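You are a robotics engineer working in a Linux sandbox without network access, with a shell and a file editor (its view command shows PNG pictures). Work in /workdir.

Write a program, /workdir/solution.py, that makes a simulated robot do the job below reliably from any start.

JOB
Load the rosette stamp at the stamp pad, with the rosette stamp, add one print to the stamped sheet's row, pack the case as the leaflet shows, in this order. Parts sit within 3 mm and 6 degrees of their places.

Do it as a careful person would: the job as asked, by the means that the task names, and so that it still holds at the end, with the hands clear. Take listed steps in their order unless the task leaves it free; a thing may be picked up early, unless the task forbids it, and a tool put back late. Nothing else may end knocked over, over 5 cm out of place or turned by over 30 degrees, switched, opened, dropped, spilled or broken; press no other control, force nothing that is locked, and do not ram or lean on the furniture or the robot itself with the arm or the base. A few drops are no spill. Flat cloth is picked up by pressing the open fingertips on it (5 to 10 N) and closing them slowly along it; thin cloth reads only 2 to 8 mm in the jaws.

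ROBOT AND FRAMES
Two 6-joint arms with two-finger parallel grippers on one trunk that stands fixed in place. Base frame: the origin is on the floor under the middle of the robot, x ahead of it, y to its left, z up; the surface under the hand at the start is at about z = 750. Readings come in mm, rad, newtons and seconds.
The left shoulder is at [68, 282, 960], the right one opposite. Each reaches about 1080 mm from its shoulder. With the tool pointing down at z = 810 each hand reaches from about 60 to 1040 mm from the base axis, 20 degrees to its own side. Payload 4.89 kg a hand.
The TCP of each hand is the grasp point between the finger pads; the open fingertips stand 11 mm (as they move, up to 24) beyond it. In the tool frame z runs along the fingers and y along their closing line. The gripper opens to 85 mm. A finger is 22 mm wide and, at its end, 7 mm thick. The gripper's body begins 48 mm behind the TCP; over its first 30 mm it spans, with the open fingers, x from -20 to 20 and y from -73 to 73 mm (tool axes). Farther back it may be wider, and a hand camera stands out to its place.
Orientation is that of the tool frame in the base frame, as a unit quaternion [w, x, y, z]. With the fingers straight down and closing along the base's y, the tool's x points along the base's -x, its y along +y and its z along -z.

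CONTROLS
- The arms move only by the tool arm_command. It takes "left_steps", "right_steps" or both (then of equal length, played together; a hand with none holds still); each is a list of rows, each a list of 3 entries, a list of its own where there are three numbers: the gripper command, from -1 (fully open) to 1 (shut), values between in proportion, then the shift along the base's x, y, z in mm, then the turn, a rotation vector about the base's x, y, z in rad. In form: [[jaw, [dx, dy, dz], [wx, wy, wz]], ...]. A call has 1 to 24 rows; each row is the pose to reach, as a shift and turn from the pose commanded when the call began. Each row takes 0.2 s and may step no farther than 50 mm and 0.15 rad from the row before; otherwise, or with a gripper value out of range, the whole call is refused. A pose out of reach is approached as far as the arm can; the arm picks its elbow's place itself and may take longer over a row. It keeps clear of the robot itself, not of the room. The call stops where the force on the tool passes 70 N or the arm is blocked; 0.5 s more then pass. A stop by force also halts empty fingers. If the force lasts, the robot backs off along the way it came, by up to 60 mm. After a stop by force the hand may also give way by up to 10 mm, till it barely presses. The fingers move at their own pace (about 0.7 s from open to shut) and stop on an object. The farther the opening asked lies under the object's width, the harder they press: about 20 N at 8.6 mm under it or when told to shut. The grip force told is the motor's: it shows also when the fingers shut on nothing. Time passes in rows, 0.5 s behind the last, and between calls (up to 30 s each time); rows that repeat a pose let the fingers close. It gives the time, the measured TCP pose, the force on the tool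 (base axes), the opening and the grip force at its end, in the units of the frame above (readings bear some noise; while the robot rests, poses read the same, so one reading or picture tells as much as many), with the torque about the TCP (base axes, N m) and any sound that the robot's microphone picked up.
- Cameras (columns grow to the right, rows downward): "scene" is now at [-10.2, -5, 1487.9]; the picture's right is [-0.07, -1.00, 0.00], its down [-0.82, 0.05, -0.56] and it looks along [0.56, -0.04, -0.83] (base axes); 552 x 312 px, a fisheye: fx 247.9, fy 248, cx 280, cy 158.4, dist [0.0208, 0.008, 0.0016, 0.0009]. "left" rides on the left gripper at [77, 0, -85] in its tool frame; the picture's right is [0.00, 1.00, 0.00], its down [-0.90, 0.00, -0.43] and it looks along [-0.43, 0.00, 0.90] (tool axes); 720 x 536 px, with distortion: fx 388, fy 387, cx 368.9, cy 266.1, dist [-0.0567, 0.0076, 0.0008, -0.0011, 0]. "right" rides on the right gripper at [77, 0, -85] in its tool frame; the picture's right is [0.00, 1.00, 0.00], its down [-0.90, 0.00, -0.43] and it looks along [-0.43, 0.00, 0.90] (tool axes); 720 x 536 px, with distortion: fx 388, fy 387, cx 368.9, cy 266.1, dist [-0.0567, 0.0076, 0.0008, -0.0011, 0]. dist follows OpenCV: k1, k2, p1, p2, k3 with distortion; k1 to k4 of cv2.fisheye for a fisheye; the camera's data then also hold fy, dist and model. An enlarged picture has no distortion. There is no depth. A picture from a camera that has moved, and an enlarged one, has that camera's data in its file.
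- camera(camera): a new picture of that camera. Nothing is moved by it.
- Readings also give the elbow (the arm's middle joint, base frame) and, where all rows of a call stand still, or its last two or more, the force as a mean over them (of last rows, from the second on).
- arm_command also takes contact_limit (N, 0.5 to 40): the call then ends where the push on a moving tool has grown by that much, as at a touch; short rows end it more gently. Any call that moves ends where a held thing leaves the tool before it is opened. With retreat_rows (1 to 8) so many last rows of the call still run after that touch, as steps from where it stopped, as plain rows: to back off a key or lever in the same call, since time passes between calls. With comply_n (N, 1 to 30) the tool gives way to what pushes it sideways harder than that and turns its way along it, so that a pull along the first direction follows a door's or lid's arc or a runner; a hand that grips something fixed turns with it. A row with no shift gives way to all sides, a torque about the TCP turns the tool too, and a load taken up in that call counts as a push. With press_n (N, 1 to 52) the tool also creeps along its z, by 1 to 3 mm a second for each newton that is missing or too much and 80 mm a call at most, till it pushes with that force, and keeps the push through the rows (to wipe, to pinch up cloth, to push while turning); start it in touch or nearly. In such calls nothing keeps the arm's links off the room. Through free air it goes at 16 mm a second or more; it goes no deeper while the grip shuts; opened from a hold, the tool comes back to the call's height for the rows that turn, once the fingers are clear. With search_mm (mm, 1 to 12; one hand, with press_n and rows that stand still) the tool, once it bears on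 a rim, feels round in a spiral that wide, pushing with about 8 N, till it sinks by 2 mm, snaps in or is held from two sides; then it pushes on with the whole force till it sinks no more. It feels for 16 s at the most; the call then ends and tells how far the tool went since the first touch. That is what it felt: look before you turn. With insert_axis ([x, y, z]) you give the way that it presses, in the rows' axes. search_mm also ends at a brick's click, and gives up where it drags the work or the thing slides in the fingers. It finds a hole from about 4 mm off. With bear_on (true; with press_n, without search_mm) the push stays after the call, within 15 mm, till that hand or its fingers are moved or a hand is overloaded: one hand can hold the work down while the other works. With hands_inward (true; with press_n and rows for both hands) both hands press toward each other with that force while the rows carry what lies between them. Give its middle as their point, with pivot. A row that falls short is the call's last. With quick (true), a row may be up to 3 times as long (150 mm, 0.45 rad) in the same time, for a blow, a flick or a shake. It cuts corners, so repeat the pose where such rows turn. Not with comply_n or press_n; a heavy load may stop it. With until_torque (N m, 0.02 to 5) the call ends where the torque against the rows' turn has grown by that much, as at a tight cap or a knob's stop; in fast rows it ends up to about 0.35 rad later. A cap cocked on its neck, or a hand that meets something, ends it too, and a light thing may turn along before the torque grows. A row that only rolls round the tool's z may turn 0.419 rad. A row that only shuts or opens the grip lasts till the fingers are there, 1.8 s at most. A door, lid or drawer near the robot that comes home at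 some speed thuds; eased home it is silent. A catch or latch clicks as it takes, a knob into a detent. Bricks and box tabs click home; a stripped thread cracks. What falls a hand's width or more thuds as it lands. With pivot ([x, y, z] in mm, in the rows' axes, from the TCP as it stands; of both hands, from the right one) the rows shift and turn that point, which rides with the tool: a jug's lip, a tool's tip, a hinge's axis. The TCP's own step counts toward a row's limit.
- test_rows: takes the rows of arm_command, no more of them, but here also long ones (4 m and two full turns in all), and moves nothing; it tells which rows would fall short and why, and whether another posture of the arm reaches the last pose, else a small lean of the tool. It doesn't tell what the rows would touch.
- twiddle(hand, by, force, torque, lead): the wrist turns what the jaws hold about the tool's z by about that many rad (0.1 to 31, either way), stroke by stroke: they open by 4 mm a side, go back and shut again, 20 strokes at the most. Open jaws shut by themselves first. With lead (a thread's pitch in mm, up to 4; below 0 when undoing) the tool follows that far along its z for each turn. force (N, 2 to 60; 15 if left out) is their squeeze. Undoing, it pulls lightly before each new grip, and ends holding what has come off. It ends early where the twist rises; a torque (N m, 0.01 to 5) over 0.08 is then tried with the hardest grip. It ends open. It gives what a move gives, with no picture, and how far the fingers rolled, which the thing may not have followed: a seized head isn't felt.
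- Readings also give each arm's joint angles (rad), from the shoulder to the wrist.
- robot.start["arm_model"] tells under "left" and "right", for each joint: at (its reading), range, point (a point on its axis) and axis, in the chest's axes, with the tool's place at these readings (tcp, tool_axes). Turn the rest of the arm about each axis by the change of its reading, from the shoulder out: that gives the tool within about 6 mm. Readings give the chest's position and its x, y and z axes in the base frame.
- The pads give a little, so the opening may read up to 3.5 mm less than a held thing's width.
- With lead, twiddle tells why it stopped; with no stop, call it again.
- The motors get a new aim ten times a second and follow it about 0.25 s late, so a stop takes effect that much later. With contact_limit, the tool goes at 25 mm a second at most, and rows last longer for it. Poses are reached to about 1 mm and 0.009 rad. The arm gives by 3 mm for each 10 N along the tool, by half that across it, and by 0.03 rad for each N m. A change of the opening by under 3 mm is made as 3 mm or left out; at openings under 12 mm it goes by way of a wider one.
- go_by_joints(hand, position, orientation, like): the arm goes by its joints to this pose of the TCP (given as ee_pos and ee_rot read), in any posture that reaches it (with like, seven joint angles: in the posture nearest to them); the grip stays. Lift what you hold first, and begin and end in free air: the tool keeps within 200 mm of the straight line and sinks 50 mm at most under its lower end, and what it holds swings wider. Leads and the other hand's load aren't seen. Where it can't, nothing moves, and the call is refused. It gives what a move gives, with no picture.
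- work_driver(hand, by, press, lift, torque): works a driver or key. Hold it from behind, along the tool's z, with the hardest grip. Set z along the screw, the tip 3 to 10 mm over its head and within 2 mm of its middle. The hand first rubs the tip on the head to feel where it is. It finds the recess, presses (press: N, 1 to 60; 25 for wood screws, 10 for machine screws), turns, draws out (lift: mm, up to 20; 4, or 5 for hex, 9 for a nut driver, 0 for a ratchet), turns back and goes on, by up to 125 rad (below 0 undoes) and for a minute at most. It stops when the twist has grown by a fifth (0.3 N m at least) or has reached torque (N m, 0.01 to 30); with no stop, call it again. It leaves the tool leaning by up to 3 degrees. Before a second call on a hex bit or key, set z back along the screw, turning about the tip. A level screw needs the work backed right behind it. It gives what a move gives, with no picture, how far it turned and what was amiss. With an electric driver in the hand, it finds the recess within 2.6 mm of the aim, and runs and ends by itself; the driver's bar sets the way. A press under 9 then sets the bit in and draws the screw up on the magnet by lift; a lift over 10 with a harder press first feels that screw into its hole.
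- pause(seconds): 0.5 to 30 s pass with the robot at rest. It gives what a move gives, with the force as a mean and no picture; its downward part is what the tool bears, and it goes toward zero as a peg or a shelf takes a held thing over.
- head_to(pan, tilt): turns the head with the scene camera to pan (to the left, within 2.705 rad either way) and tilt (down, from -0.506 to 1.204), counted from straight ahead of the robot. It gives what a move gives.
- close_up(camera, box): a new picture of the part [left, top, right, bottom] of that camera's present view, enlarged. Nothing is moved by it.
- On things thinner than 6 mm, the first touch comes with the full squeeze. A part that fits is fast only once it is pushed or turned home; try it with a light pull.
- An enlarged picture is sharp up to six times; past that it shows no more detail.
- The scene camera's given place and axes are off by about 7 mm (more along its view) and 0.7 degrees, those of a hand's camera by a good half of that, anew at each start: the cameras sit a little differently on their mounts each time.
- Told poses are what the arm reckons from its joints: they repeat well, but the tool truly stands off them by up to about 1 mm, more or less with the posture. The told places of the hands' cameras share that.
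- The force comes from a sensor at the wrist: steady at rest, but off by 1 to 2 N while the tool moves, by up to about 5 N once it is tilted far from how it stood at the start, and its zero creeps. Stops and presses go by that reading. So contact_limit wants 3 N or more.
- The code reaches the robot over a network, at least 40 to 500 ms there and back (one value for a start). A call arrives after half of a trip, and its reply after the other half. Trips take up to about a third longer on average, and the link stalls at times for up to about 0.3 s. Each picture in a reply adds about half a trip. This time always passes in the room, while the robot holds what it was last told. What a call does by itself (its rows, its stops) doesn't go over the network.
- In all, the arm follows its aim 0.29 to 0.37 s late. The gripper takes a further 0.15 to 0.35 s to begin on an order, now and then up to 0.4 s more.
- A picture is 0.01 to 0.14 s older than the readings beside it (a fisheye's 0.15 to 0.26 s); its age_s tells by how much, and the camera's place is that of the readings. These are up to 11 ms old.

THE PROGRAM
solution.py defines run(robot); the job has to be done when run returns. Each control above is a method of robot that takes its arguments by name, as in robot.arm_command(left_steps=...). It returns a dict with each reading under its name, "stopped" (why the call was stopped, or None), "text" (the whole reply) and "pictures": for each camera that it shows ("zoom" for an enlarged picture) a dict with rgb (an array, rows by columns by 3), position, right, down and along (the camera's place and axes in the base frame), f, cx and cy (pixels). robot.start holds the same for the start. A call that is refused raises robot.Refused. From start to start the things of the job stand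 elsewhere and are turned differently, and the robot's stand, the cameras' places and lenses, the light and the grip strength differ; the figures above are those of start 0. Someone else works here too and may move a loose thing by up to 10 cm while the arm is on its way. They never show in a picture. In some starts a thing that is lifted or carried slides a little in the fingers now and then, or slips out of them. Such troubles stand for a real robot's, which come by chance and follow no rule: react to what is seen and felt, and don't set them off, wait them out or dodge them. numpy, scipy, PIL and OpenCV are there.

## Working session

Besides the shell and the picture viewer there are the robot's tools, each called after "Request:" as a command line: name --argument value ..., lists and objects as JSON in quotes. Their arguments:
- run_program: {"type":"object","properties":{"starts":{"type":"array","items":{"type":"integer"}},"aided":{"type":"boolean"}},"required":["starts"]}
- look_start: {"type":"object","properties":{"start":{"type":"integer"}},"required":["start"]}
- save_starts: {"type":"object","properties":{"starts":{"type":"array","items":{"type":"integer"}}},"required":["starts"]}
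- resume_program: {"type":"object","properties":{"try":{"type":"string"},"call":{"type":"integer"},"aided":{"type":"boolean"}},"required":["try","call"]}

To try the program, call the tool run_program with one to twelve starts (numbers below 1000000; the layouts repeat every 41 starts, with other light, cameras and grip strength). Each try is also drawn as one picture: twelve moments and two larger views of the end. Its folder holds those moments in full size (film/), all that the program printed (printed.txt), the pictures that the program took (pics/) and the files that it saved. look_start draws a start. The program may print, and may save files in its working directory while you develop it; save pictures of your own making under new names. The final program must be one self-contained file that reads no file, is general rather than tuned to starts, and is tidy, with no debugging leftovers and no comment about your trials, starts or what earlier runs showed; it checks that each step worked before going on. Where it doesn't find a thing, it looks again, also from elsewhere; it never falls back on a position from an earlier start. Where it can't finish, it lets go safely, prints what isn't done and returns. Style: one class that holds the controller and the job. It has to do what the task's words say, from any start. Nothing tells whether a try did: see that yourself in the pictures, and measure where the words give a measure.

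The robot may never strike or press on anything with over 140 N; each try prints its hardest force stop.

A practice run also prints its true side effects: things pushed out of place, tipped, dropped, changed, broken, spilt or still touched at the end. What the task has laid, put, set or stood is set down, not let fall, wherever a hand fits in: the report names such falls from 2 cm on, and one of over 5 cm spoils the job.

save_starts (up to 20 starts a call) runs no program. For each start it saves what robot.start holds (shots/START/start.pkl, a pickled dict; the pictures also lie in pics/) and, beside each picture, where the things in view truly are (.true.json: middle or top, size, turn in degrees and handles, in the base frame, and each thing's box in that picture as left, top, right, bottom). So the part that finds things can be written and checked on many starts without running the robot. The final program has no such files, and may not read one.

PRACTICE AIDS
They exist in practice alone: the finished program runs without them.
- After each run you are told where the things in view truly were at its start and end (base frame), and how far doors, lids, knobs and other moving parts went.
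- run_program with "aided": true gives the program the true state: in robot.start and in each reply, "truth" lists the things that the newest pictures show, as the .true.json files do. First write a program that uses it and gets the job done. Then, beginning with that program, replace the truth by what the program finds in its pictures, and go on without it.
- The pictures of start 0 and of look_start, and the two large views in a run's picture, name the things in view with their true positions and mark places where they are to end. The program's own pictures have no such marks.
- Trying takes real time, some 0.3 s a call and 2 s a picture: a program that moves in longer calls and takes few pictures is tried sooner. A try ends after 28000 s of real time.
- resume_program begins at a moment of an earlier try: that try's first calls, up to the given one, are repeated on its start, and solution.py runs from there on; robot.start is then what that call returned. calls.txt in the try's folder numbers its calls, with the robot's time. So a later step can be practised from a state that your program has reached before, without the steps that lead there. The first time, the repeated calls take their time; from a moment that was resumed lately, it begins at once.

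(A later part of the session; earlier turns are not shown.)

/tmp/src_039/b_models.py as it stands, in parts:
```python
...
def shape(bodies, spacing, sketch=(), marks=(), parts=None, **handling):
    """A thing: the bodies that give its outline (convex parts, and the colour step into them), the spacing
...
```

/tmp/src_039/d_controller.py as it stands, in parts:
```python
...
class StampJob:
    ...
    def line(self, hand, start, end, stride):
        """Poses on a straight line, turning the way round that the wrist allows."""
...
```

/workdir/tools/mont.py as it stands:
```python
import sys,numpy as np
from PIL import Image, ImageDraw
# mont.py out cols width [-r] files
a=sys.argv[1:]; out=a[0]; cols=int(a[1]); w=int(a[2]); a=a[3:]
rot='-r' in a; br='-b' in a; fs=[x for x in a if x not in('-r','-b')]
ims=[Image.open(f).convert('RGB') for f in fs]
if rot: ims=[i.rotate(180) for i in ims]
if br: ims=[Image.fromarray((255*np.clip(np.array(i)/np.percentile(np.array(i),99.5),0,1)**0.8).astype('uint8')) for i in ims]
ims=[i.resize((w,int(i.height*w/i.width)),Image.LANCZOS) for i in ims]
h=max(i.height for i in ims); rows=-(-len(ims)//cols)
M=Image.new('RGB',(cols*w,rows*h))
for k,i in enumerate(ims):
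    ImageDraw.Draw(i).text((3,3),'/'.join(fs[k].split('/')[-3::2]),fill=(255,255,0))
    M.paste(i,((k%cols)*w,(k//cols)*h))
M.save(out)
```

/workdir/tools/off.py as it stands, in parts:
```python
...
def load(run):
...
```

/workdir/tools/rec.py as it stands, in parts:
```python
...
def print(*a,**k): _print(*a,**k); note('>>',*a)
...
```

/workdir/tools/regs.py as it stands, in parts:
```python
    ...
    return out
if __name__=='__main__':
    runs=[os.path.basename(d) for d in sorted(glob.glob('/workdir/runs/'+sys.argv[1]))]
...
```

```bash
cd /workdir && cat tools/fprints.py
```

```text
# fprints.py 'glob' : final (untraced) runs: the last paper close-up, rectified on the desk plane -> /tmp/m.png
import sys,glob,os,json,numpy as np,cv2
sys.path.insert(0,'/workdir/tools')
ims=[]
for d in sorted(glob.glob('/workdir/runs/'+sys.argv[1])):
    best=[]
    for f in sorted(glob.glob(d+'/pics/*_zoom.png')):
        c=json.load(open(f[:-4]+'.json')); im=cv2.imread(f)
        p=np.array(c['position']); a=np.array(c['along']); t=(750-p[2])/a[2]; q=p+t*a
        g=im.astype(float); white=((g.min(2)>0.8*g.max(2))&(g.min(2)>95)).mean()
        best.append((f,white,t,q,c,im))
    # a 'prints' picture is a zoom that directly follows a plain picture
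    cand=[b for b in best if b[3][0]>780 and -100<b[3][1]<200 and 190<b[2]<300 and 650<b[4]['f']<1100 and b[4]['position'][2]>880 and any(os.path.exists(b[0].replace(os.path.basename(b[0]),'%03d_%s.png'%(int(os.path.basename(b[0])[:3])-1,h))) for h in('left','right'))]
    if not cand: print(d,'none'); continue
    f,w,t,q,c,im=cand[-1]
    p,r,dn,a=(np.array(c[k]) for k in('position','right','down','along'))
    # the point at the picture's middle
    ray=a+r*(im.shape[1]/2-c['cx'])/c['f']+dn*(im.shape[0]/2-c['cy'])/c['f']; q=p+ray*(750-p[2])/ray[2]
    gy,gx=np.meshgrid(q[1]+np.arange(95,-45,-0.33),q[0]+np.arange(24,-24,-0.33))
    P=np.dstack([gx,gy,0*gx+750])-p; u=(P@r)/(P@a)*c['f']+c['cx']; v=(P@dn)/(P@a)*c['f']+c['cy']
    o=cv2.remap(im,u.astype('f4'),v.astype('f4'),cv2.INTER_LINEAR)
    o=np.clip(o*230./np.percentile(o,85),0,255).astype('u1'); cv2.putText(o,os.path.basename(d)[9:]+' '+os.path.basename(f)[:3],(5,15),0,.5,(0,0,255),1)
    ims.append(o[:144,:420]); print(os.path.basename(d),[os.path.basename(b[0])[:3] for b in cand])
while len(ims)%3: ims.append(0*ims[0])
cv2.imwrite('/tmp/m.png',np.vstack([np.hstack(ims[i:i+3]) for i in range(0,len(ims),3)]))
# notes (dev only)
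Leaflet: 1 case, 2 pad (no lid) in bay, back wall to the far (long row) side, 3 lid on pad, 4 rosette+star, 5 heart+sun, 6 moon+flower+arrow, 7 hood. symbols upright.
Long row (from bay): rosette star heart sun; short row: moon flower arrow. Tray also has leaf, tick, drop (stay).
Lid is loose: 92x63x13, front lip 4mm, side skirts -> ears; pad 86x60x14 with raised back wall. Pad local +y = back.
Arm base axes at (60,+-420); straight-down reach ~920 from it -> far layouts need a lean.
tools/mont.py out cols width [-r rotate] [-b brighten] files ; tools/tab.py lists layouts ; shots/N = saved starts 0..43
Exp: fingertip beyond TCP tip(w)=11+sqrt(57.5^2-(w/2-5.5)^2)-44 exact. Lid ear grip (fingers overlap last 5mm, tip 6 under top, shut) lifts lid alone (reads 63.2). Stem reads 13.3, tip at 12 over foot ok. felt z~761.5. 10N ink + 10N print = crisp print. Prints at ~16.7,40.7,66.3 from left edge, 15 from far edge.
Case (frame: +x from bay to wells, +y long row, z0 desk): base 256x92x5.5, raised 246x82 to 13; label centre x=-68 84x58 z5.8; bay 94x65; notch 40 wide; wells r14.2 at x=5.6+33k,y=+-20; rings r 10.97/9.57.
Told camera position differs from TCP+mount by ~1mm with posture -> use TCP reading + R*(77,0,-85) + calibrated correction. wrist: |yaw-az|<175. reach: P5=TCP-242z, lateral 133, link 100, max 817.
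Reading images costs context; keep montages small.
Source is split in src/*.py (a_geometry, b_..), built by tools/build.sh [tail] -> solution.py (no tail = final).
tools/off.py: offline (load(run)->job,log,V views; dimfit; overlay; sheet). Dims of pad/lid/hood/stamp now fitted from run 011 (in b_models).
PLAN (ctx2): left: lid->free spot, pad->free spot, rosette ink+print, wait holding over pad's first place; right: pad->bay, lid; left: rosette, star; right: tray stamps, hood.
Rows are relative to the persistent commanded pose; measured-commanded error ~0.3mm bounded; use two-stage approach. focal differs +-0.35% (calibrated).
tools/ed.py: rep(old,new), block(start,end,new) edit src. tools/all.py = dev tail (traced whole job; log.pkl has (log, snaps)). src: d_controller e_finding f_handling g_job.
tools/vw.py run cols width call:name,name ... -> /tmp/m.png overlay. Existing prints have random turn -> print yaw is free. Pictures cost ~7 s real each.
tools/dev.py [run call [patchdict]] builds traced dev program (env G,S = abort limits; resume from an arm_command call). trace in runs/*/trace.txt
```

View /tmp/m.png

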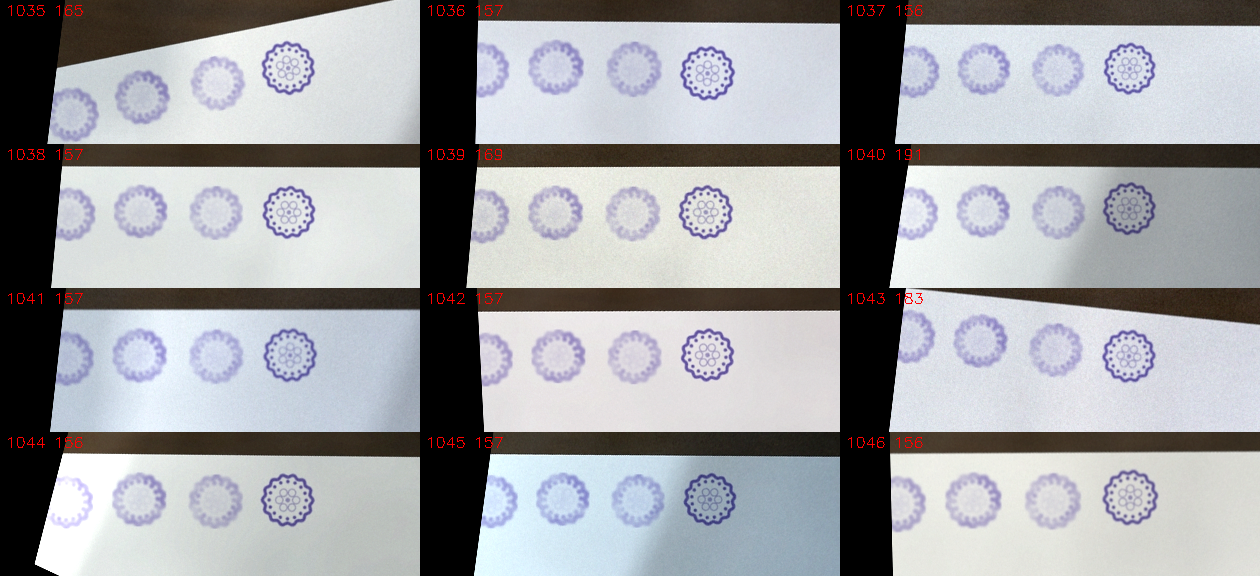

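```bash
cd /workdir && cat src/g_job.py
```

```text
    # ------------------------------------------------------------ the job

    def nearer_hand(self, name):
        """The free hand that is better placed for looking at a thing."""
        place = self.at[name][:2, 3] if name in self.at else ZONES[name]
        return min(self.free_hands(),
                   key=lambda hand: np.linalg.norm(place - SHOULDER[:2] * [1, SIDE[hand]]) + 100 * self.resting[hand])

    def holder(self, name):
        return next((hand for hand, load in self.held.items() if load and load.name == name), None)

    def take(self, name, stations, relay=True):
        """Have a thing in a grip that suits the stations, by way of a free spot if need be; gives the hand."""
        if not self.holder(name):
            self.find(self.nearer_hand(name), name)
            if toppled(self.at[name]):
                self.stand_up(name)
            choice = self.choose_grip(name, stations)
            if relay and (not choice or self.distrust(choice[0], self.at[name] @ choice[1]) > 3):
                self.set_aside(name)
                return self.take(name, stations, relay=False)
            if not choice:
                raise Setback(f"there is no way to take the {name}")
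            self.pick(choice[0], name, choice[1])
        return self.holder(name)

    def stand_up(self, name):
        """Set a toppled stamp down on a free spot, so nearly upright that it rights itself. Where no grip
        allows that, it is first laid down there, within easier reach."""
        spot = self.free_spot(name, MIDDLE)
        for stance in (pose(z=7.5, pitch=0.8), pose(z=9, pitch=0.95), LYING):
            places = [spot @ pose(yaw=turn) @ stance for turn in turns(12)]
            choice = self.choose_grip(name, [(None, places)])
            if choice:
                hand, grip = choice
                self.pick(hand, name, grip)
                self.held[hand].origin = self.best_place(hand, name, grip, None, places)[1]
                self.put_back(hand)
                self.find(hand, name)
                break
        else:
            self.make_room(name)
        if toppled(self.at[name]):
            raise Setback(f"the {name} lies on its side")

    def make_room(self, name):
        """Move the pad and its lid away from a thing if they leave the fingers no room beside it."""
        skin = transform(self.at[name], SHAPES[name].skin)
        for other in ("pad", "lid"):
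            if other not in self.packed and clearance(skin, [(SHAPES[other], self.at[other])]) < 20:
                self.persist(self.set_aside, other)

    def set_aside(self, name, wish=MIDDLE):
        """Move a thing to a free spot of the desk, turned about as it will lie in the case, or the hood back
        to where it first stood."""
        if name == "hood":
            places = [self.first_at[name] @ pose(yaw=turn) for turn in turns(2)]
        else:
            spot = self.free_spot(name, wish) @ pose(yaw=heading(self.at["case"]))
            places = [spot @ pose(yaw=turn + off) for turn in turns(FOLDS[name]) for off in (0, -0.6, 0.6, -1.2, 1.2)]
        hand = self.take(name, [(None, places)], relay=False)
        if name == "lid" and "pad" not in self.at:
            self.note("pad", self.held[hand].origin @ inverse(LID_ON_PAD))
        self.put(hand, None, places)
        self.find(hand, name)

    def find_sheet(self):
        """Find the sheet, and the leaflet that stands behind it; open fingers would hide the leaflet's sides."""
        self.find("left", "sheet")
        if abs(wrap(heading(self.at["sheet"]) + np.pi / 2)) > np.pi / 2:
            self.note("sheet", self.at["sheet"] @ pose(yaw=np.pi))
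        self.set_jaws("left", 0.0)
        view, self.jaws["left"] = self.look("left"), JAWS
        fits = [self.fit(view, "leaflet", self.at["sheet"] @ pose(x, y), 4 * STANDING, 20)
                for x, y in product(range(0, 130, 30), (175, 195, 215))]
        self.note("leaflet", max(fits, key=lambda found: self.support(view, "leaflet", *found))[0])

    def plan_print(self):
        """Find the sheet's row of prints, and work out where the next one belongs."""
        for x, y in product((-50, 50), (120, -120, 0)):
            row = np.array(self.prints(pose(x, y)))
            if len(row) > 1:
                axis, place = np.argmax(np.ptp(row, axis=0)), row.mean(axis=0)
                pitch = np.ptp(row[:, axis]) / (len(row) - 1)
                place[axis] -= np.sign(place[axis]) * pitch * (len(row) + 1) / 2
                self.print_place = pose(*place)
                return
        raise Setback("the sheet shows no row of prints")

    def paper(self, height=0.0):
        """The places on the sheet for the stamp that is to print."""
        return "sheet", [self.print_place @ pose(z=height, yaw=turn) for turn in turns(12)]

    def load_stamp(self):
        hand = self.take("rosette", [self.paper()])
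        self.press(hand, self.hover(hand, "pad", [pose(0, -1, FELT, turn) for turn in turns(12)]))

    def press_print(self):
        """Stand the stamp on the sheet and press on its top. Unlike a held stamp it then lies quite flat,
        and does not push the paper aside."""
        hand = self.take("rosette", [self.paper()])
        footing = np.clip(self.held[hand].origin[2, 3] - self.at["sheet"][2, 3], 0, 1.5)
        self.put(hand, *self.paper(footing + PAPER_GAP))
        if not (self.confirm(hand, "sheet") and self.confirm(hand, "rosette")):
            self.find(hand, "sheet")
            self.find(hand, "rosette")
        stamp = self.at["rosette"]
        if apart(stamp, self.at["sheet"] @ self.print_place) > 1.8 or tilt(stamp) > 0.05:
            raise Setback("the stamp does not stand in the row")
        tops = [levelled(stamp, DESK) @ pose(yaw=turn) @ pinch(0, 11 * np.cos(lean), STAMP_HEIGHT, 0, lean)
                for lean in (0.25, 0.4, 0.55) for turn in turns(24)]
        top = min(tops, key=lambda tool: self.strain(hand, tool, 0, self.obstacles("rosette")) - 4 * tilt(tool))
        self.jaws[hand] = 0.0
        self.move(hand, raised(self.tool(hand), 10), raised(top, 45))
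        self.pressed = True
        self.press(hand, top)

    def print_shows(self):
        return any(apart(pose(*middle), self.print_place) < 8 for middle in self.prints(self.print_place))

    def make_print(self):
        """Load the rosette stamp and print with it; a press is repeated only if it has left no print."""
        if not self.pressed:
            self.persist(self.load_stamp)
            self.press_print()
        self.persist(self.set_aside, "rosette", BESIDE_SHEET)
        if not self.persist(self.print_shows):
            self.pressed = False
            raise Setback("the stamp has left no print")

    def in_place(self, name):
        error = inverse(self.at["case"] @ PLACES[name]) @ self.at[name]
        room_for_lid = name != "pad" or abs(error[1, 3]) < 1.3
        return (room_for_lid and np.linalg.norm(error[:2, 3]) < 2.2 and abs(error[2, 3]) < 3.0
                and tilt(error) < 0.05 and abs(wrap(heading(error), 2 * np.pi / FOLDS[name])) < 0.06)

    def pack(self, name):
        if name in COVERED and not self.holder(name):
            self.check_under(name)
        station = "case", [PLACES[name] @ pose(yaw=turn) for turn in turns(FOLDS[name])]
        hand = self.take(name, [station])
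        self.put(hand, *station)
        self.still_there(self.find(hand, name), "case")
        if not self.in_place(name):
            raise Setback(f"the {name} does not sit right")
        self.packed.add(name)

    def check_under(self, cover):
        """See that the parts that go under a cover are in their places, and pack again any that is not.
        A cover that has come down wrongly on the case is first taken off."""
        self.find(self.nearer_hand(cover), cover)
        if self.over_case(transform(self.at[cover], SHAPES[cover].skin)):
            self.persist(self.set_aside, cover)
        hand = self.nearer_hand("case")
        self.find(hand, "case")
        for name in COVERED[cover]:
            if not (name in self.packed and self.confirm(hand, name) and self.in_place(name)):
                self.packed.discard(name)
                self.find(self.nearer_hand(name), name)
                if self.in_place(name):
                    self.packed.add(name)
                else:
                    self.persist(self.pack, name)

    def persist(self, step, *arguments):
        """Try a step again after a setback; each step carries on from how things then are."""
        for tries_left in reversed(range(TRIES)):
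            try:
                return step(*arguments)
            except Setback as setback:
                if not tries_left:
                    raise
                print(f"Trying again: {setback}.")

    def steps(self):
        def packing(*names):
            return [(f"pack the {name}", self.pack, name) for name in names]

        return [("find the case", self.calibrate, "right"),
                ("find the hood", self.find, "right", "hood"),
                ("calibrate the left camera", self.calibrate, "left"),
                ("find the sheet", self.find_sheet),
                ("find the row of prints", self.plan_print),
                ("find the rosette", self.find, "left", "rosette"),
                ("find the star", self.find, "left", "star"),
                ("take the lid off the pad", self.set_aside, "lid", FRONT_LEFT),
                ("bring the pad within reach of both hands", self.set_aside, "pad"),
                ("load the rosette stamp and add the print", self.make_print),
                *packing("pad", "lid", "rosette", "star"),
                ("find the stamps in the tray", self.note_stamps, "right", list(COLOURS)[2:]),
                *packing("heart", "sun", "moon", "flower", "arrow", "hood")]

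    def withdraw(self):
        """Set down whatever is held and take both hands clear."""
        for hand in sorted(SIDE, key=self.resting.get):
            with suppress(Setback, self.robot.Refused):
                self.persist(self.rest, hand)

    def work(self):
        steps = self.steps()
        try:
            for _, *step in steps[self.steps_done:]:
                self.persist(*step)
                self.steps_done += 1
            print("The print is made and the case is packed.")
        except (Setback, self.robot.Refused) as trouble:
            print(f"Stopped: {trouble}.")
            print("Not done: " + "; ".join(title for title, *_ in steps[self.steps_done:]) + ".")
        self.withdraw()


def run(robot):
    StampJob(robot).work()
```

```bash
cd /workdir && for s in 1035 1043; do echo == $s; cat runs/039_start$s/printed.txt; ls runs/039_start$s/pics/*.png | xargs -n1 basename | tr '\n' ' '; echo; done; sed -n 1,5p runs/039_start1035/calls.txt | cut -c1-300
```

```text
== 1035
Trying again: the sheet has been moved.
The print is made and the case is packed.
000_left.png 000_right.png 000_scene.png 004_right.png 007_right.png 009_right.png 012_right.png 014_right.png 017_right.png 021_left.png 024_left.png 026_left.png 029_left.png 031_left.png 034_left.png 036_left.png 039_left.png 040_zoom.png 042_left.png 045_zoom.png 047_left.png 050_zoom.png 052_left.png 055_left.png 057_zoom.png 060_zoom.png 067_zoom.png 075_zoom.png 077_left.png 080_zoom.png 082_zoom.png 089_zoom.png 096_zoom.png 099_zoom.png 101_zoom.png 107_zoom.png 108_zoom.png 117_left.png 118_zoom.png 123_left.png 124_zoom.png 136_left.png 138_zoom.png 141_zoom.png 146_zoom.png 153_zoom.png 155_left.png 158_left.png 160_left.png 162_left.png 164_left.png 165_zoom.png 168_zoom.png 170_zoom.png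 176_left.png 177_zoom.png 183_zoom.png 186_zoom.png 189_right.png 190_zoom.png 193_zoom.png 196_zoom.png 201_left.png 202_zoom.png 209_zoom.png 211_zoom.png 213_zoom.png 219_left.png 220_zoom.png 227_zoom.png 229_zoom.png 231_zoom.png 237_left.png 238_zoom.png 244_zoom.png 248_right.png 250_zoom.png 252_zoom.png 257_right.png 258_zoom.png 265_zoom.png 267_zoom.png 269_zoom.png 275_right.png 276_zoom.png 282_zoom.png 284_zoom.png 286_zoom.png 292_right.png 293_zoom.png 299_zoom.png 301_zoom.png 304_zoom.png 309_right.png 310_zoom.png 316_zoom.png 319_zoom.png 321_zoom.png 326_right.png 327_zoom.png 334_zoom.png 336_right.png 338_right.png 339_zoom.png 340_zoom.png 341_zoom.png 342_zoom.png 343_zoom.png 344_zoom.png 345_zoom.png 346_zoom.png 348_right.png 350_right.png 356_right.png 357_right.png 363_right.png 
== 1043
Trying again: the pad slipped out of the fingers.
Trying again: the sheet has been moved.
Trying again: the star slipped out of the fingers.
The print is made and the case is packed.
000_left.png 000_right.png 000_scene.png 004_right.png 007_right.png 009_right.png 012_right.png 014_right.png 017_right.png 021_left.png 024_left.png 026_left.png 029_left.png 031_left.png 034_left.png 036_left.png 039_left.png 040_zoom.png 042_left.png 045_zoom.png 047_left.png 050_zoom.png 052_left.png 055_left.png 057_zoom.png 060_zoom.png 067_zoom.png 075_zoom.png 077_left.png 080_zoom.png 082_zoom.png 090_left.png 092_zoom.png 095_left.png 097_zoom.png 100_zoom.png 106_zoom.png 113_zoom.png 115_zoom.png 118_zoom.png 124_zoom.png 125_zoom.png 135_left.png 136_zoom.png 142_left.png 143_zoom.png 154_left.png 156_zoom.png 158_zoom.png 164_zoom.png 171_zoom.png 173_left.png 175_left.png 178_left.png 180_left.png 182_left.png 183_zoom.png 185_zoom.png 188_zoom.png 193_left.png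 194_zoom.png 201_zoom.png 203_zoom.png 207_right.png 208_zoom.png 211_zoom.png 213_zoom.png 219_left.png 220_zoom.png 226_left.png 227_zoom.png 234_zoom.png 236_zoom.png 239_zoom.png 244_left.png 245_zoom.png 252_left.png 253_zoom.png 259_zoom.png 261_zoom.png 263_zoom.png 270_zoom.png 272_left.png 274_zoom.png 276_zoom.png 282_left.png 283_zoom.png 289_zoom.png 293_right.png 295_zoom.png 297_zoom.png 302_right.png 303_zoom.png 310_zoom.png 312_zoom.png 314_zoom.png 319_right.png 320_zoom.png 327_zoom.png 329_zoom.png 331_zoom.png 336_right.png 337_zoom.png 344_zoom.png 346_zoom.png 348_zoom.png 353_right.png 354_zoom.png 361_zoom.png 363_zoom.png 365_zoom.png 370_right.png 371_zoom.png 378_zoom.png 380_right.png 382_right.png 383_zoom.png 384_zoom.png 385_zoom.png 386_zoom.png 387_zoom.png 388_zoom.png 389_zoom.png 390_zoom.png 392_right.png 394_right.png 400_right.png 401_right.png 407_right.png 
1 3.5 s arm_command
2 6.2 s arm_command
3 6.4 s camera
4 12.5 s arm_command
5 12.8 s camera
```

```bash
cd /workdir && cat src/f_handling.py
```

```text
    # ------------------------------------------------------------ handling things

    def obstacles(self, name, later=False):
        """What the hand and a thing have to keep clear of, now or once the earlier parts are packed."""
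        things = [(SHAPES[other], where) for other, where in self.at.items() if other not in (name, "sheet")]
        if later and name in WELLS:
            things += [(SHAPES["lid"], self.at["case"] @ PLACES["lid"])]
        return things + [(TABLE, np.eye(4))]

    def strain(self, hand, tool, opening, obstacles):
        """How awkward a tool pose is; infinite if the arm cannot take it or the hand hits something."""
        _, stretch, roll = posture(hand, tool)
        stretch = max(stretch, posture(hand, raised(tool, 50))[1])
        if stretch > FULL_STRETCH or abs(roll) > WRIST_ROLL or tilt(tool @ DOWNWARD) > FULL_LEAN:
            return np.inf
        room = clearance(transform(tool, hand_points(opening)), obstacles)
        if room < 0.5:
            return np.inf
        return max(0.0, stretch - EASY_STRETCH) / 12 + max(0.0, 5 - room) / 3 + 0.15 * roll ** 2

    def best_place(self, hand, name, grip, base, places, later=False):
        """Of the places on a base, the least awkward one for a grip, with its strain."""
        opening, obstacles = SHAPES[name].width + 9, self.obstacles(name, later)
        frame = self.at[base] if base else np.eye(4)
        return min(((self.strain(hand, frame @ place @ grip, opening, obstacles), place) for place in places),
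                   key=lambda option: option[0])

    def distrust(self, hand, tool):
        """A cost for a grip with the fingers where they have missed before, and for a hand posed as it was then."""
        return sum(2 * (apart(tool, missed) < 15 and abs(tool[:3, 1] @ missed[:3, 1]) > 0.9)
                   + (apart(tool, missed) < 60 and other == hand and np.trace(tool[:3, :3].T @ missed[:3, :3]) > 2.7)
                   for other, missed in self.misses)

    def choose_grip(self, name, stations):
        """The least awkward free hand and grip for taking a thing and bringing it to each station,
        a (base, places) pair."""
        best, choice = np.inf, None
        for grip, hand in product(sorted(SHAPES[name].grips, key=lambda grip: grip[2, 2]), self.free_hands()):
            cost = (4 * (np.pi - tilt(grip)) + 1.5 * (name == "pad" and abs(grip[0, 3]) > 15)
                    + self.resting[hand] + self.distrust(hand, self.at[name] @ grip))
            for base, places in [(name, [np.eye(4)])] + stations:
                if cost < best:
                    cost += self.best_place(hand, name, grip, base, places, later=base == "case")[0]
            if cost < best:
                best, choice = cost, (hand, grip)
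        return choice

    def pick(self, hand, name, grip):
        """Grip a thing and lift it. The fingers come straight down, but pass under a toppled stamp's rim."""
        model = SHAPES[name]
        approach = pose(z=-20 * toppled(self.at[name]))
        self.jaws[hand] = model.width + 9
        self.travel(hand, raised(self.at[name] @ grip @ approach, 50))
        unmoved = self.confirm(hand, name)
        target = self.at[name] @ grip
        if not unmoved:
            self.misses.append((hand, target))
            raise Setback(f"the {name} is not where it was seen")
        blocked = self.feel(hand, raised(target @ approach, 25), target @ approach, target, stride=5, limit=7)
        if not blocked:
            self.set_jaws(hand, 0.0)
        if blocked or abs(self.opening(hand) - model.width) > 3.5:
            self.misses.append((hand, target))
            self.set_jaws(hand, model.width + 9)
            self.move(hand, raised(self.tool(hand), 50))
            raise Setback(f"the fingers did not {'get down to' if blocked else 'close on'} the {name}")
        origin = self.at.pop(name)
        self.held[hand] = Record(name=name, model=model, origin=origin, pose=inverse(self.tool(hand)) @ origin)
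        self.packed.discard(name)
        lifted = self.tool(hand)
        self.move(hand, raised(lifted, 8), raised(lifted, 16), raised(lifted, 34), stride=6)

    def carry(self, hand, where):
        """Bring the held thing over a pose, as low as is safe on the way."""
        load = self.held[hand]
        target = where @ inverse(load.pose)
        points = np.vstack([hand_points(round(load.model.width)), transform(load.pose, load.model.skin)])
        obstacles = self.obstacles(load.name)
        for height in (42, 52, 68, 90):
            ends = [raised(end, DESK + height - (end @ load.pose)[2, 3]) for end in (self.tool(hand), target)]
            if all(clearance(transform(step, points), obstacles) > 7 for step in self.line(hand, *ends, 12.0)):
                break
        self.travel(hand, raised(target, DESK + 42 - where[2, 3]), ends[1][2, 3])

    def inspect_hold(self, hand):
        """Measure how the held thing sits in the fingers: by its label if that can be read, else by its outline."""
        load, tool = self.held[hand], self.tool(hand)
        guess, stamp = tool @ load.pose, load.name in WELLS
        view = self.look_at(hand, load.name, guess)
        readings = (self.measure_stamp(view, load.name, raised(guess, -slide), 12) for slide in (0, 4, 8) if stamp)
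        where = next((reading for reading in readings if reading is not None), None)
        if where is None:
            pads = tool @ pose(z=15)
            starts = tipped(guess, pads, [(0, pitch) for pitch in (0, -0.12, 0.12, -0.24, 0.24)])
            if load.name == "hood":
                starts += [guess @ pose(y=slide, yaw=twist)
                           for slide, twist in product((0, -7, 7), (0, -0.08, 0.08, -0.16, 0.16))][1:]
            where, quality = self.best_fit(view, load.name, starts, 2 * IN_JAWS, (1.5, 4, 8), pads)
            if quality < (0.85 if stamp else 0.55):
                self.put_back(hand)
                raise Setback(f"the {load.name} cannot be made out in the fingers")
        load.pose = inverse(tool) @ where

    def hover(self, hand, base, places):
        """Hold the thing over a place on a base; gives the tool pose at which it would stand there.
        If the base has moved, it is looked for; a big thing would block the view and is first put back."""
        load = self.held[hand]
        strain, place = self.best_place(hand, load.name, inverse(load.pose), base, places)
        if strain == np.inf:
            self.put_back(hand)
            raise Setback(f"the {load.name} cannot be brought to its place in this grip")
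        self.carry(hand, self.at[base] @ place if base else place)
        if base is None:
            load.origin = place
        elif not self.confirm(hand, base):
            if load.name not in WELLS:
                self.put_back(hand)
            self.find(hand, base)
            raise Setback(f"the {base} has been moved")
        self.inspect_hold(hand)
        return (self.at[base] @ place if base else place) @ inverse(load.pose)

    def way_in(self, name, base):
        """The shifts from its seat through which a thing comes down. A stamp stops just short of touching, so
        that it leaves no mark. The lid goes round the pad before it is centred in the bay, and keeps to the
        back until the finger there has passed the pad's back wall."""
        if name != "lid" or base is None:
            return [pose(z=z) for z in ((7, 1.0) if name in WELLS else (13, -2.5))]
        x, y = (inverse(self.at[base] @ PLACES["pad"]) @ self.at["pad"])[:2, 3]
        back, front = min(y + 1.3, 1.9), y - 0.5
        way = [(x, back, 13), (x, back, 8), (0, back, 7), (0, back, 4.1), (0, front, 3.9), (0, front, 3.7),
               (0, front, -2.5)]
        return [pose(*self.at[base][:3, :3] @ shift) for shift in way]

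    def put(self, hand, base, places):
        """Set the held thing down by feel at one of the places on a base. A thing that catches on a rim is
        tried a little to each side."""
        name = self.held[hand].name
        for aside in ([], polar([0.9] * 4), polar([1.3] * 6)):
            seat = self.hover(hand, base, places)
            way = [shift @ seat for shift in self.way_in(name, base)]
            self.move(hand, raised(way[0], 12), raised(way[0], 1), stride=6)
            for x, y in [(0, 0), *aside]:
                self.feel(hand, *(pose(x, y) @ step for step in way), stride=1.05, limit=4)
                if self.tool(hand)[2, 3] - seat[2, 3] < 2.7:
                    return self.let_go(hand)
                self.move(hand, raised(self.tool(hand), way[0][2, 3] + 1 - self.tool(hand)[2, 3]), stride=3)
            self.move(hand, raised(self.tool(hand), 20), stride=5)
        self.put_back(hand)
        raise Setback(f"the {name} does not go into its place")

    def put_back(self, hand):
        """Set the held thing down by feel where it was taken from, or on the free spot it was brought to."""
        load = self.held[hand]
        self.carry(hand, load.origin)
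        self.feel(hand, raised(load.origin, -8) @ inverse(load.pose), stride=2, limit=4)
        self.let_go(hand)

    def let_go(self, hand):
        load, self.held[hand] = self.held[hand], None
        self.at[load.name] = self.tool(hand) @ load.pose
        self.set_jaws(hand, load.model.width + 9)
        tool = self.tool(hand)
        self.move(hand, raised(tool, 10), raised(tool, 25), raised(tool, 60), stride=12)

    def press(self, hand, seat, force=10.0):
        """Press straight down for a moment, from over the tool pose at which the touch is expected."""
        self.move(hand, raised(seat, 14), raised(seat, 3), stride=6)
        unloaded, reached = self.lift_force(hand), 0.0
        self.feel(hand, raised(seat, -1.5), stride=1.0, limit=force)
        for _ in range(6):
            reached = self.lift_force(hand) - unloaded
            if reached > force - 1 or abs(self.tool(hand)[2, 3] - seat[2, 3]) > 2.8:
                break
            self.move(hand, raised(self.tool(hand), -min(GIVE * (force - reached), 2.5)), stride=1.0)
        self.play(hand, [self.tool(hand)] * 3)
        miss = abs(self.tool(hand)[2, 3] - seat[2, 3])
        self.move(hand, raised(self.tool(hand), 12), raised(self.tool(hand), 36), stride=4)
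        if reached < 0.7 * force or miss > 2.8:
            raise Setback("the stamp could not be pressed down")
```

```bash
cd /workdir && d=runs/039_start1035/pics; e=runs/039_start1043/pics; python3 tools/mont.py /tmp/m.png 4 380 $d/039_left.png $d/117_left.png $d/123_left.png $d/136_left.png $d/138_zoom.png $d/141_zoom.png $d/146_zoom.png $d/153_zoom.png $d/155_left.png $d/158_left.png $d/160_left.png $d/164_left.png; sed -n 112,168p runs/039_start1035/calls.txt | tr '\n' ';'
```

```text
112 243.6 s arm_command;113 243.8 s close_up;114 247.9 s arm_command;115 249.4 s arm_command;116 251.9 s arm_command;117 255.4 s arm_command;118 255.6 s close_up;119 258.6 s arm_command;120 261.1 s arm_command;121 262.6 s arm_command;122 264.6 s arm_command;123 267.2 s arm_command;124 267.4 s close_up;125 271.1 s arm_command;126 271.3 s camera;127 274.3 s arm_command;128 274.5 s camera;129 278.2 s arm_command;130 278.4 s camera;131 282.8 s arm_command;132 283.1 s camera;133 285.9 s arm_command;134 286.1 s camera;135 286.6 s close_up;136 290.4 s arm_command;137 290.7 s close_up;138 294.4 s arm_command;139 294.6 s close_up;140 298.2 s arm_command;141 300.3 s arm_command;142 302.8 s arm_command;143 306.8 s arm_command;144 307.0 s camera;145 307.4 s close_up;146 310.3 s arm_command;147 314.4 s arm_command;148 315.7 s arm_command;149 317.8 s arm_command;150 322.5 s arm_command;151 322.7 s close_up;152 326.8 s arm_command;153 327.1 s close_up;154 330.8 s arm_command;155 334.5 s arm_command;156 334.7 s camera;157 335.2 s close_up;158 339.1 s arm_command;159 342.6 s arm_command;160 342.8 s close_up;161 347.1 s arm_command;162 347.3 s close_up;163 351.0 s arm_command;164 353.2 s arm_command;165 355.7 s arm_command;166 360.2 s arm_command;167 360.4 s camera;168 360.9 s close_up;
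```

View /tmp/m.png

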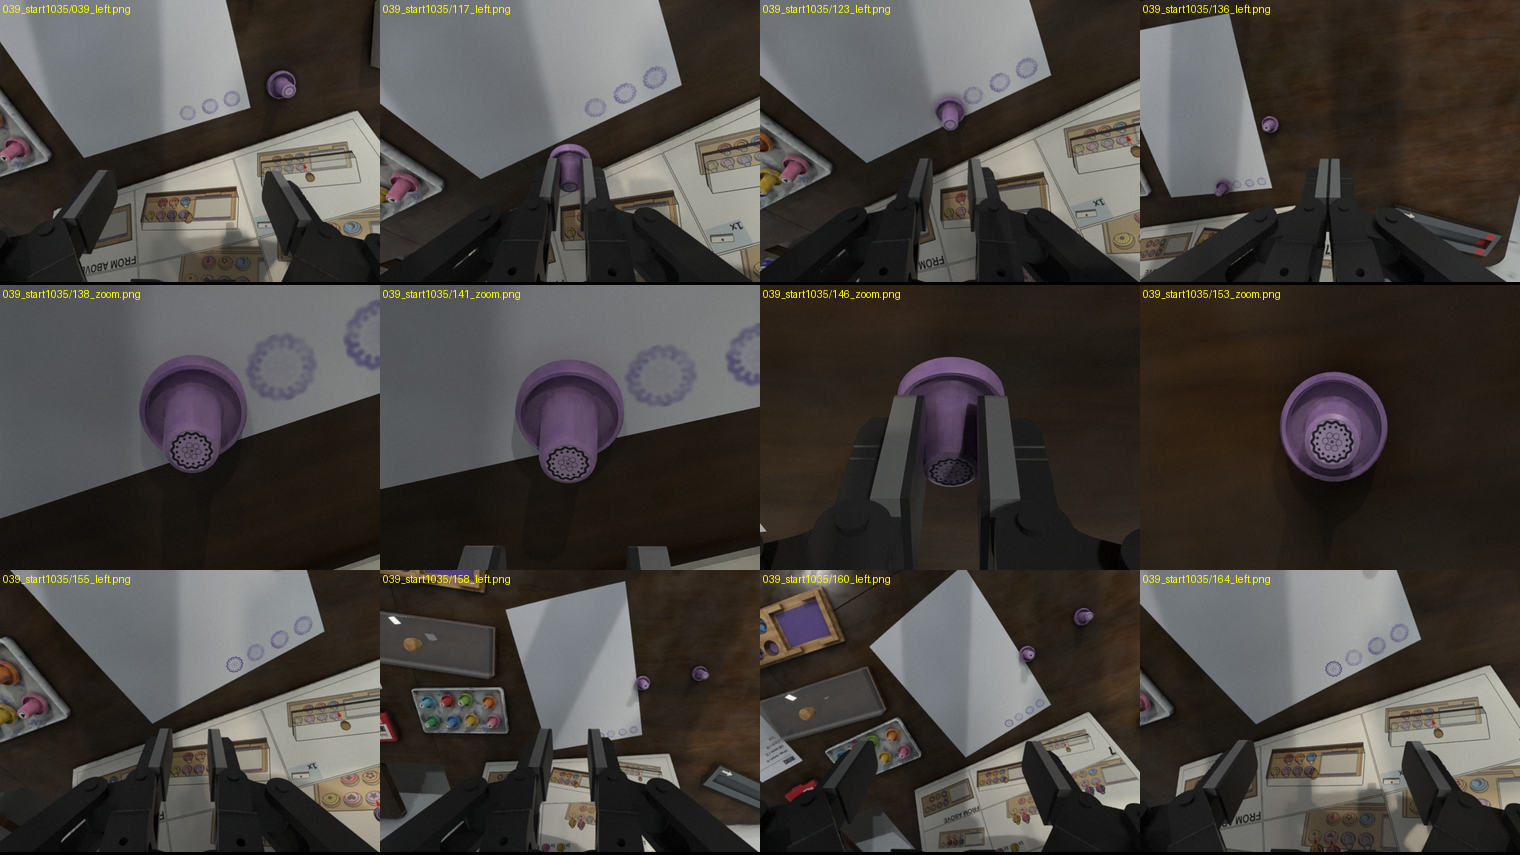

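```bash
cd /workdir && cat > /tmp/rect.py <<'E'
import sys,json,numpy as np,cv2
def rect(f,x0,x1,y0,y1,s=1.0):
    c=json.load(open(f[:-4]+'.json')); im=cv2.imread(f)
    p,r,dn,a=(np.array(c[k]) for k in('position','right','down','along'))
    gy,gx=np.meshgrid(np.arange(y1,y0,-s),np.arange(x1,x0,-s))
    P=np.dstack([gx,gy,0*gx+750])-p; u=(P@r)/(P@a); v=(P@dn)/(P@a)
    if c.get('dist') is not None and len(c['dist']):
        k=c['dist']; r2=u*u+v*v; m=1+k[0]*r2+k[1]*r2*r2; u=u*m; v=v*m
    o=cv2.remap(im,(u*c['f']+c['cx']).astype('f4'),(v*c['f']+c['cy']).astype('f4'),cv2.INTER_LINEAR)
    o=np.clip(o*1.5,0,255).astype('u1')
    for g in range(0,o.shape[0],40): cv2.line(o,(0,g),(o.shape[1],g),(0,255,0),1) if g%80==0 else None
    cv2.putText(o,f.split('/')[-3][9:]+' '+f.split('/')[-1],(5,15),0,.5,(0,0,255),1)
    return o
if __name__=='__main__':
    x0,x1,y0,y1=map(float,sys.argv[1:5]); ims=[rect(f,x0,x1,y0,y1,0.5) for f in sys.argv[5:]]
    while len(ims)%3: ims.append(0*ims[0])
    cv2.imwrite('/tmp/m.png',np.vstack([np.hstack(ims[i:i+3]) for i in range(0,len(ims),3)]))
E
python3 - <<'E'
import json,numpy as np
for s,fs in (('1035',['117_left','123_left','138_zoom','141_zoom','146_zoom']),('1043',['135_left','142_left','156_zoom','158_zoom','164_zoom'])):
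  for f in fs:
    c=json.load(open(f'/workdir/runs/039_start{s}/pics/{f}.json')); p=np.array(c['position']); a=np.array(c['along'])
    print(s,f,p.round(),np.round(a,2),np.round(c['right'],2),(p+a*(750-p[2])/a[2]).round())
E
ls runs/039_start1035
```

```text
1035 117_left [766.  23. 891.] [ 0.57 -0.31 -0.77] [0.51 0.86 0.03] [870. -33. 750.]
1035 123_left [764.  24. 912.] [ 0.57 -0.31 -0.76] [0.5  0.87 0.03] [887. -42. 750.]
1035 138_zoom [777.   4. 920.] [ 0.56 -0.21 -0.8 ] [0.36 0.93 0.01] [897. -41. 750.]
1035 141_zoom [757.   2. 901.] [ 0.62 -0.17 -0.77] [0.27 0.96 0.  ] [878. -31. 750.]
1035 146_zoom [622. 201. 892.] [ 0.64 -0.   -0.77] [-0.  1. -0.] [741. 200. 750.]
1043 135_left [808.  49. 893.] [ 0.62 -0.15 -0.77] [0.26 0.96 0.02] [922.  20. 750.]
1043 142_left [808.  49. 912.] [ 0.63 -0.16 -0.76] [0.26 0.96 0.01] [941.  15. 750.]
1043 156_zoom [820.  49. 915.] [ 0.61 -0.18 -0.77] [0.29 0.96 0.  ] [951.  11. 750.]
1043 158_zoom [819.  75. 901.] [ 0.55 -0.32 -0.77] [ 0.5   0.87 -0.  ] [927.  12. 750.]
1043 164_zoom [689. 261. 892.] [ 0.64 -0.01 -0.77] [ 0.01  1.   -0.  ] [806. 260. 750.]
calls.txt
film
film.png
pics
printed.txt
solution.py
```

```bash
cd /workdir && d=runs/039_start1035/pics; python3 /tmp/rect.py 790 930 -130 90 $d/117_left.png $d/123_left.png $d/136_left.png $d/138_zoom.png $d/141_zoom.png $d/155_left.png; cp /tmp/m.png /tmp/m1.png; e=runs/039_start1043/pics; python3 /tmp/rect.py 850 990 -90 130 $e/135_left.png $e/142_left.png $e/154_left.png $e/156_zoom.png $e/158_zoom.png $e/173_left.png; python3 -c "
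import cv2,numpy as np
cv2.imwrite('/tmp/m.png',np.vstack([cv2.imread('/tmp/m1.png'),cv2.imread('/tmp/m.png')]))"
```

```text
(no output)
```

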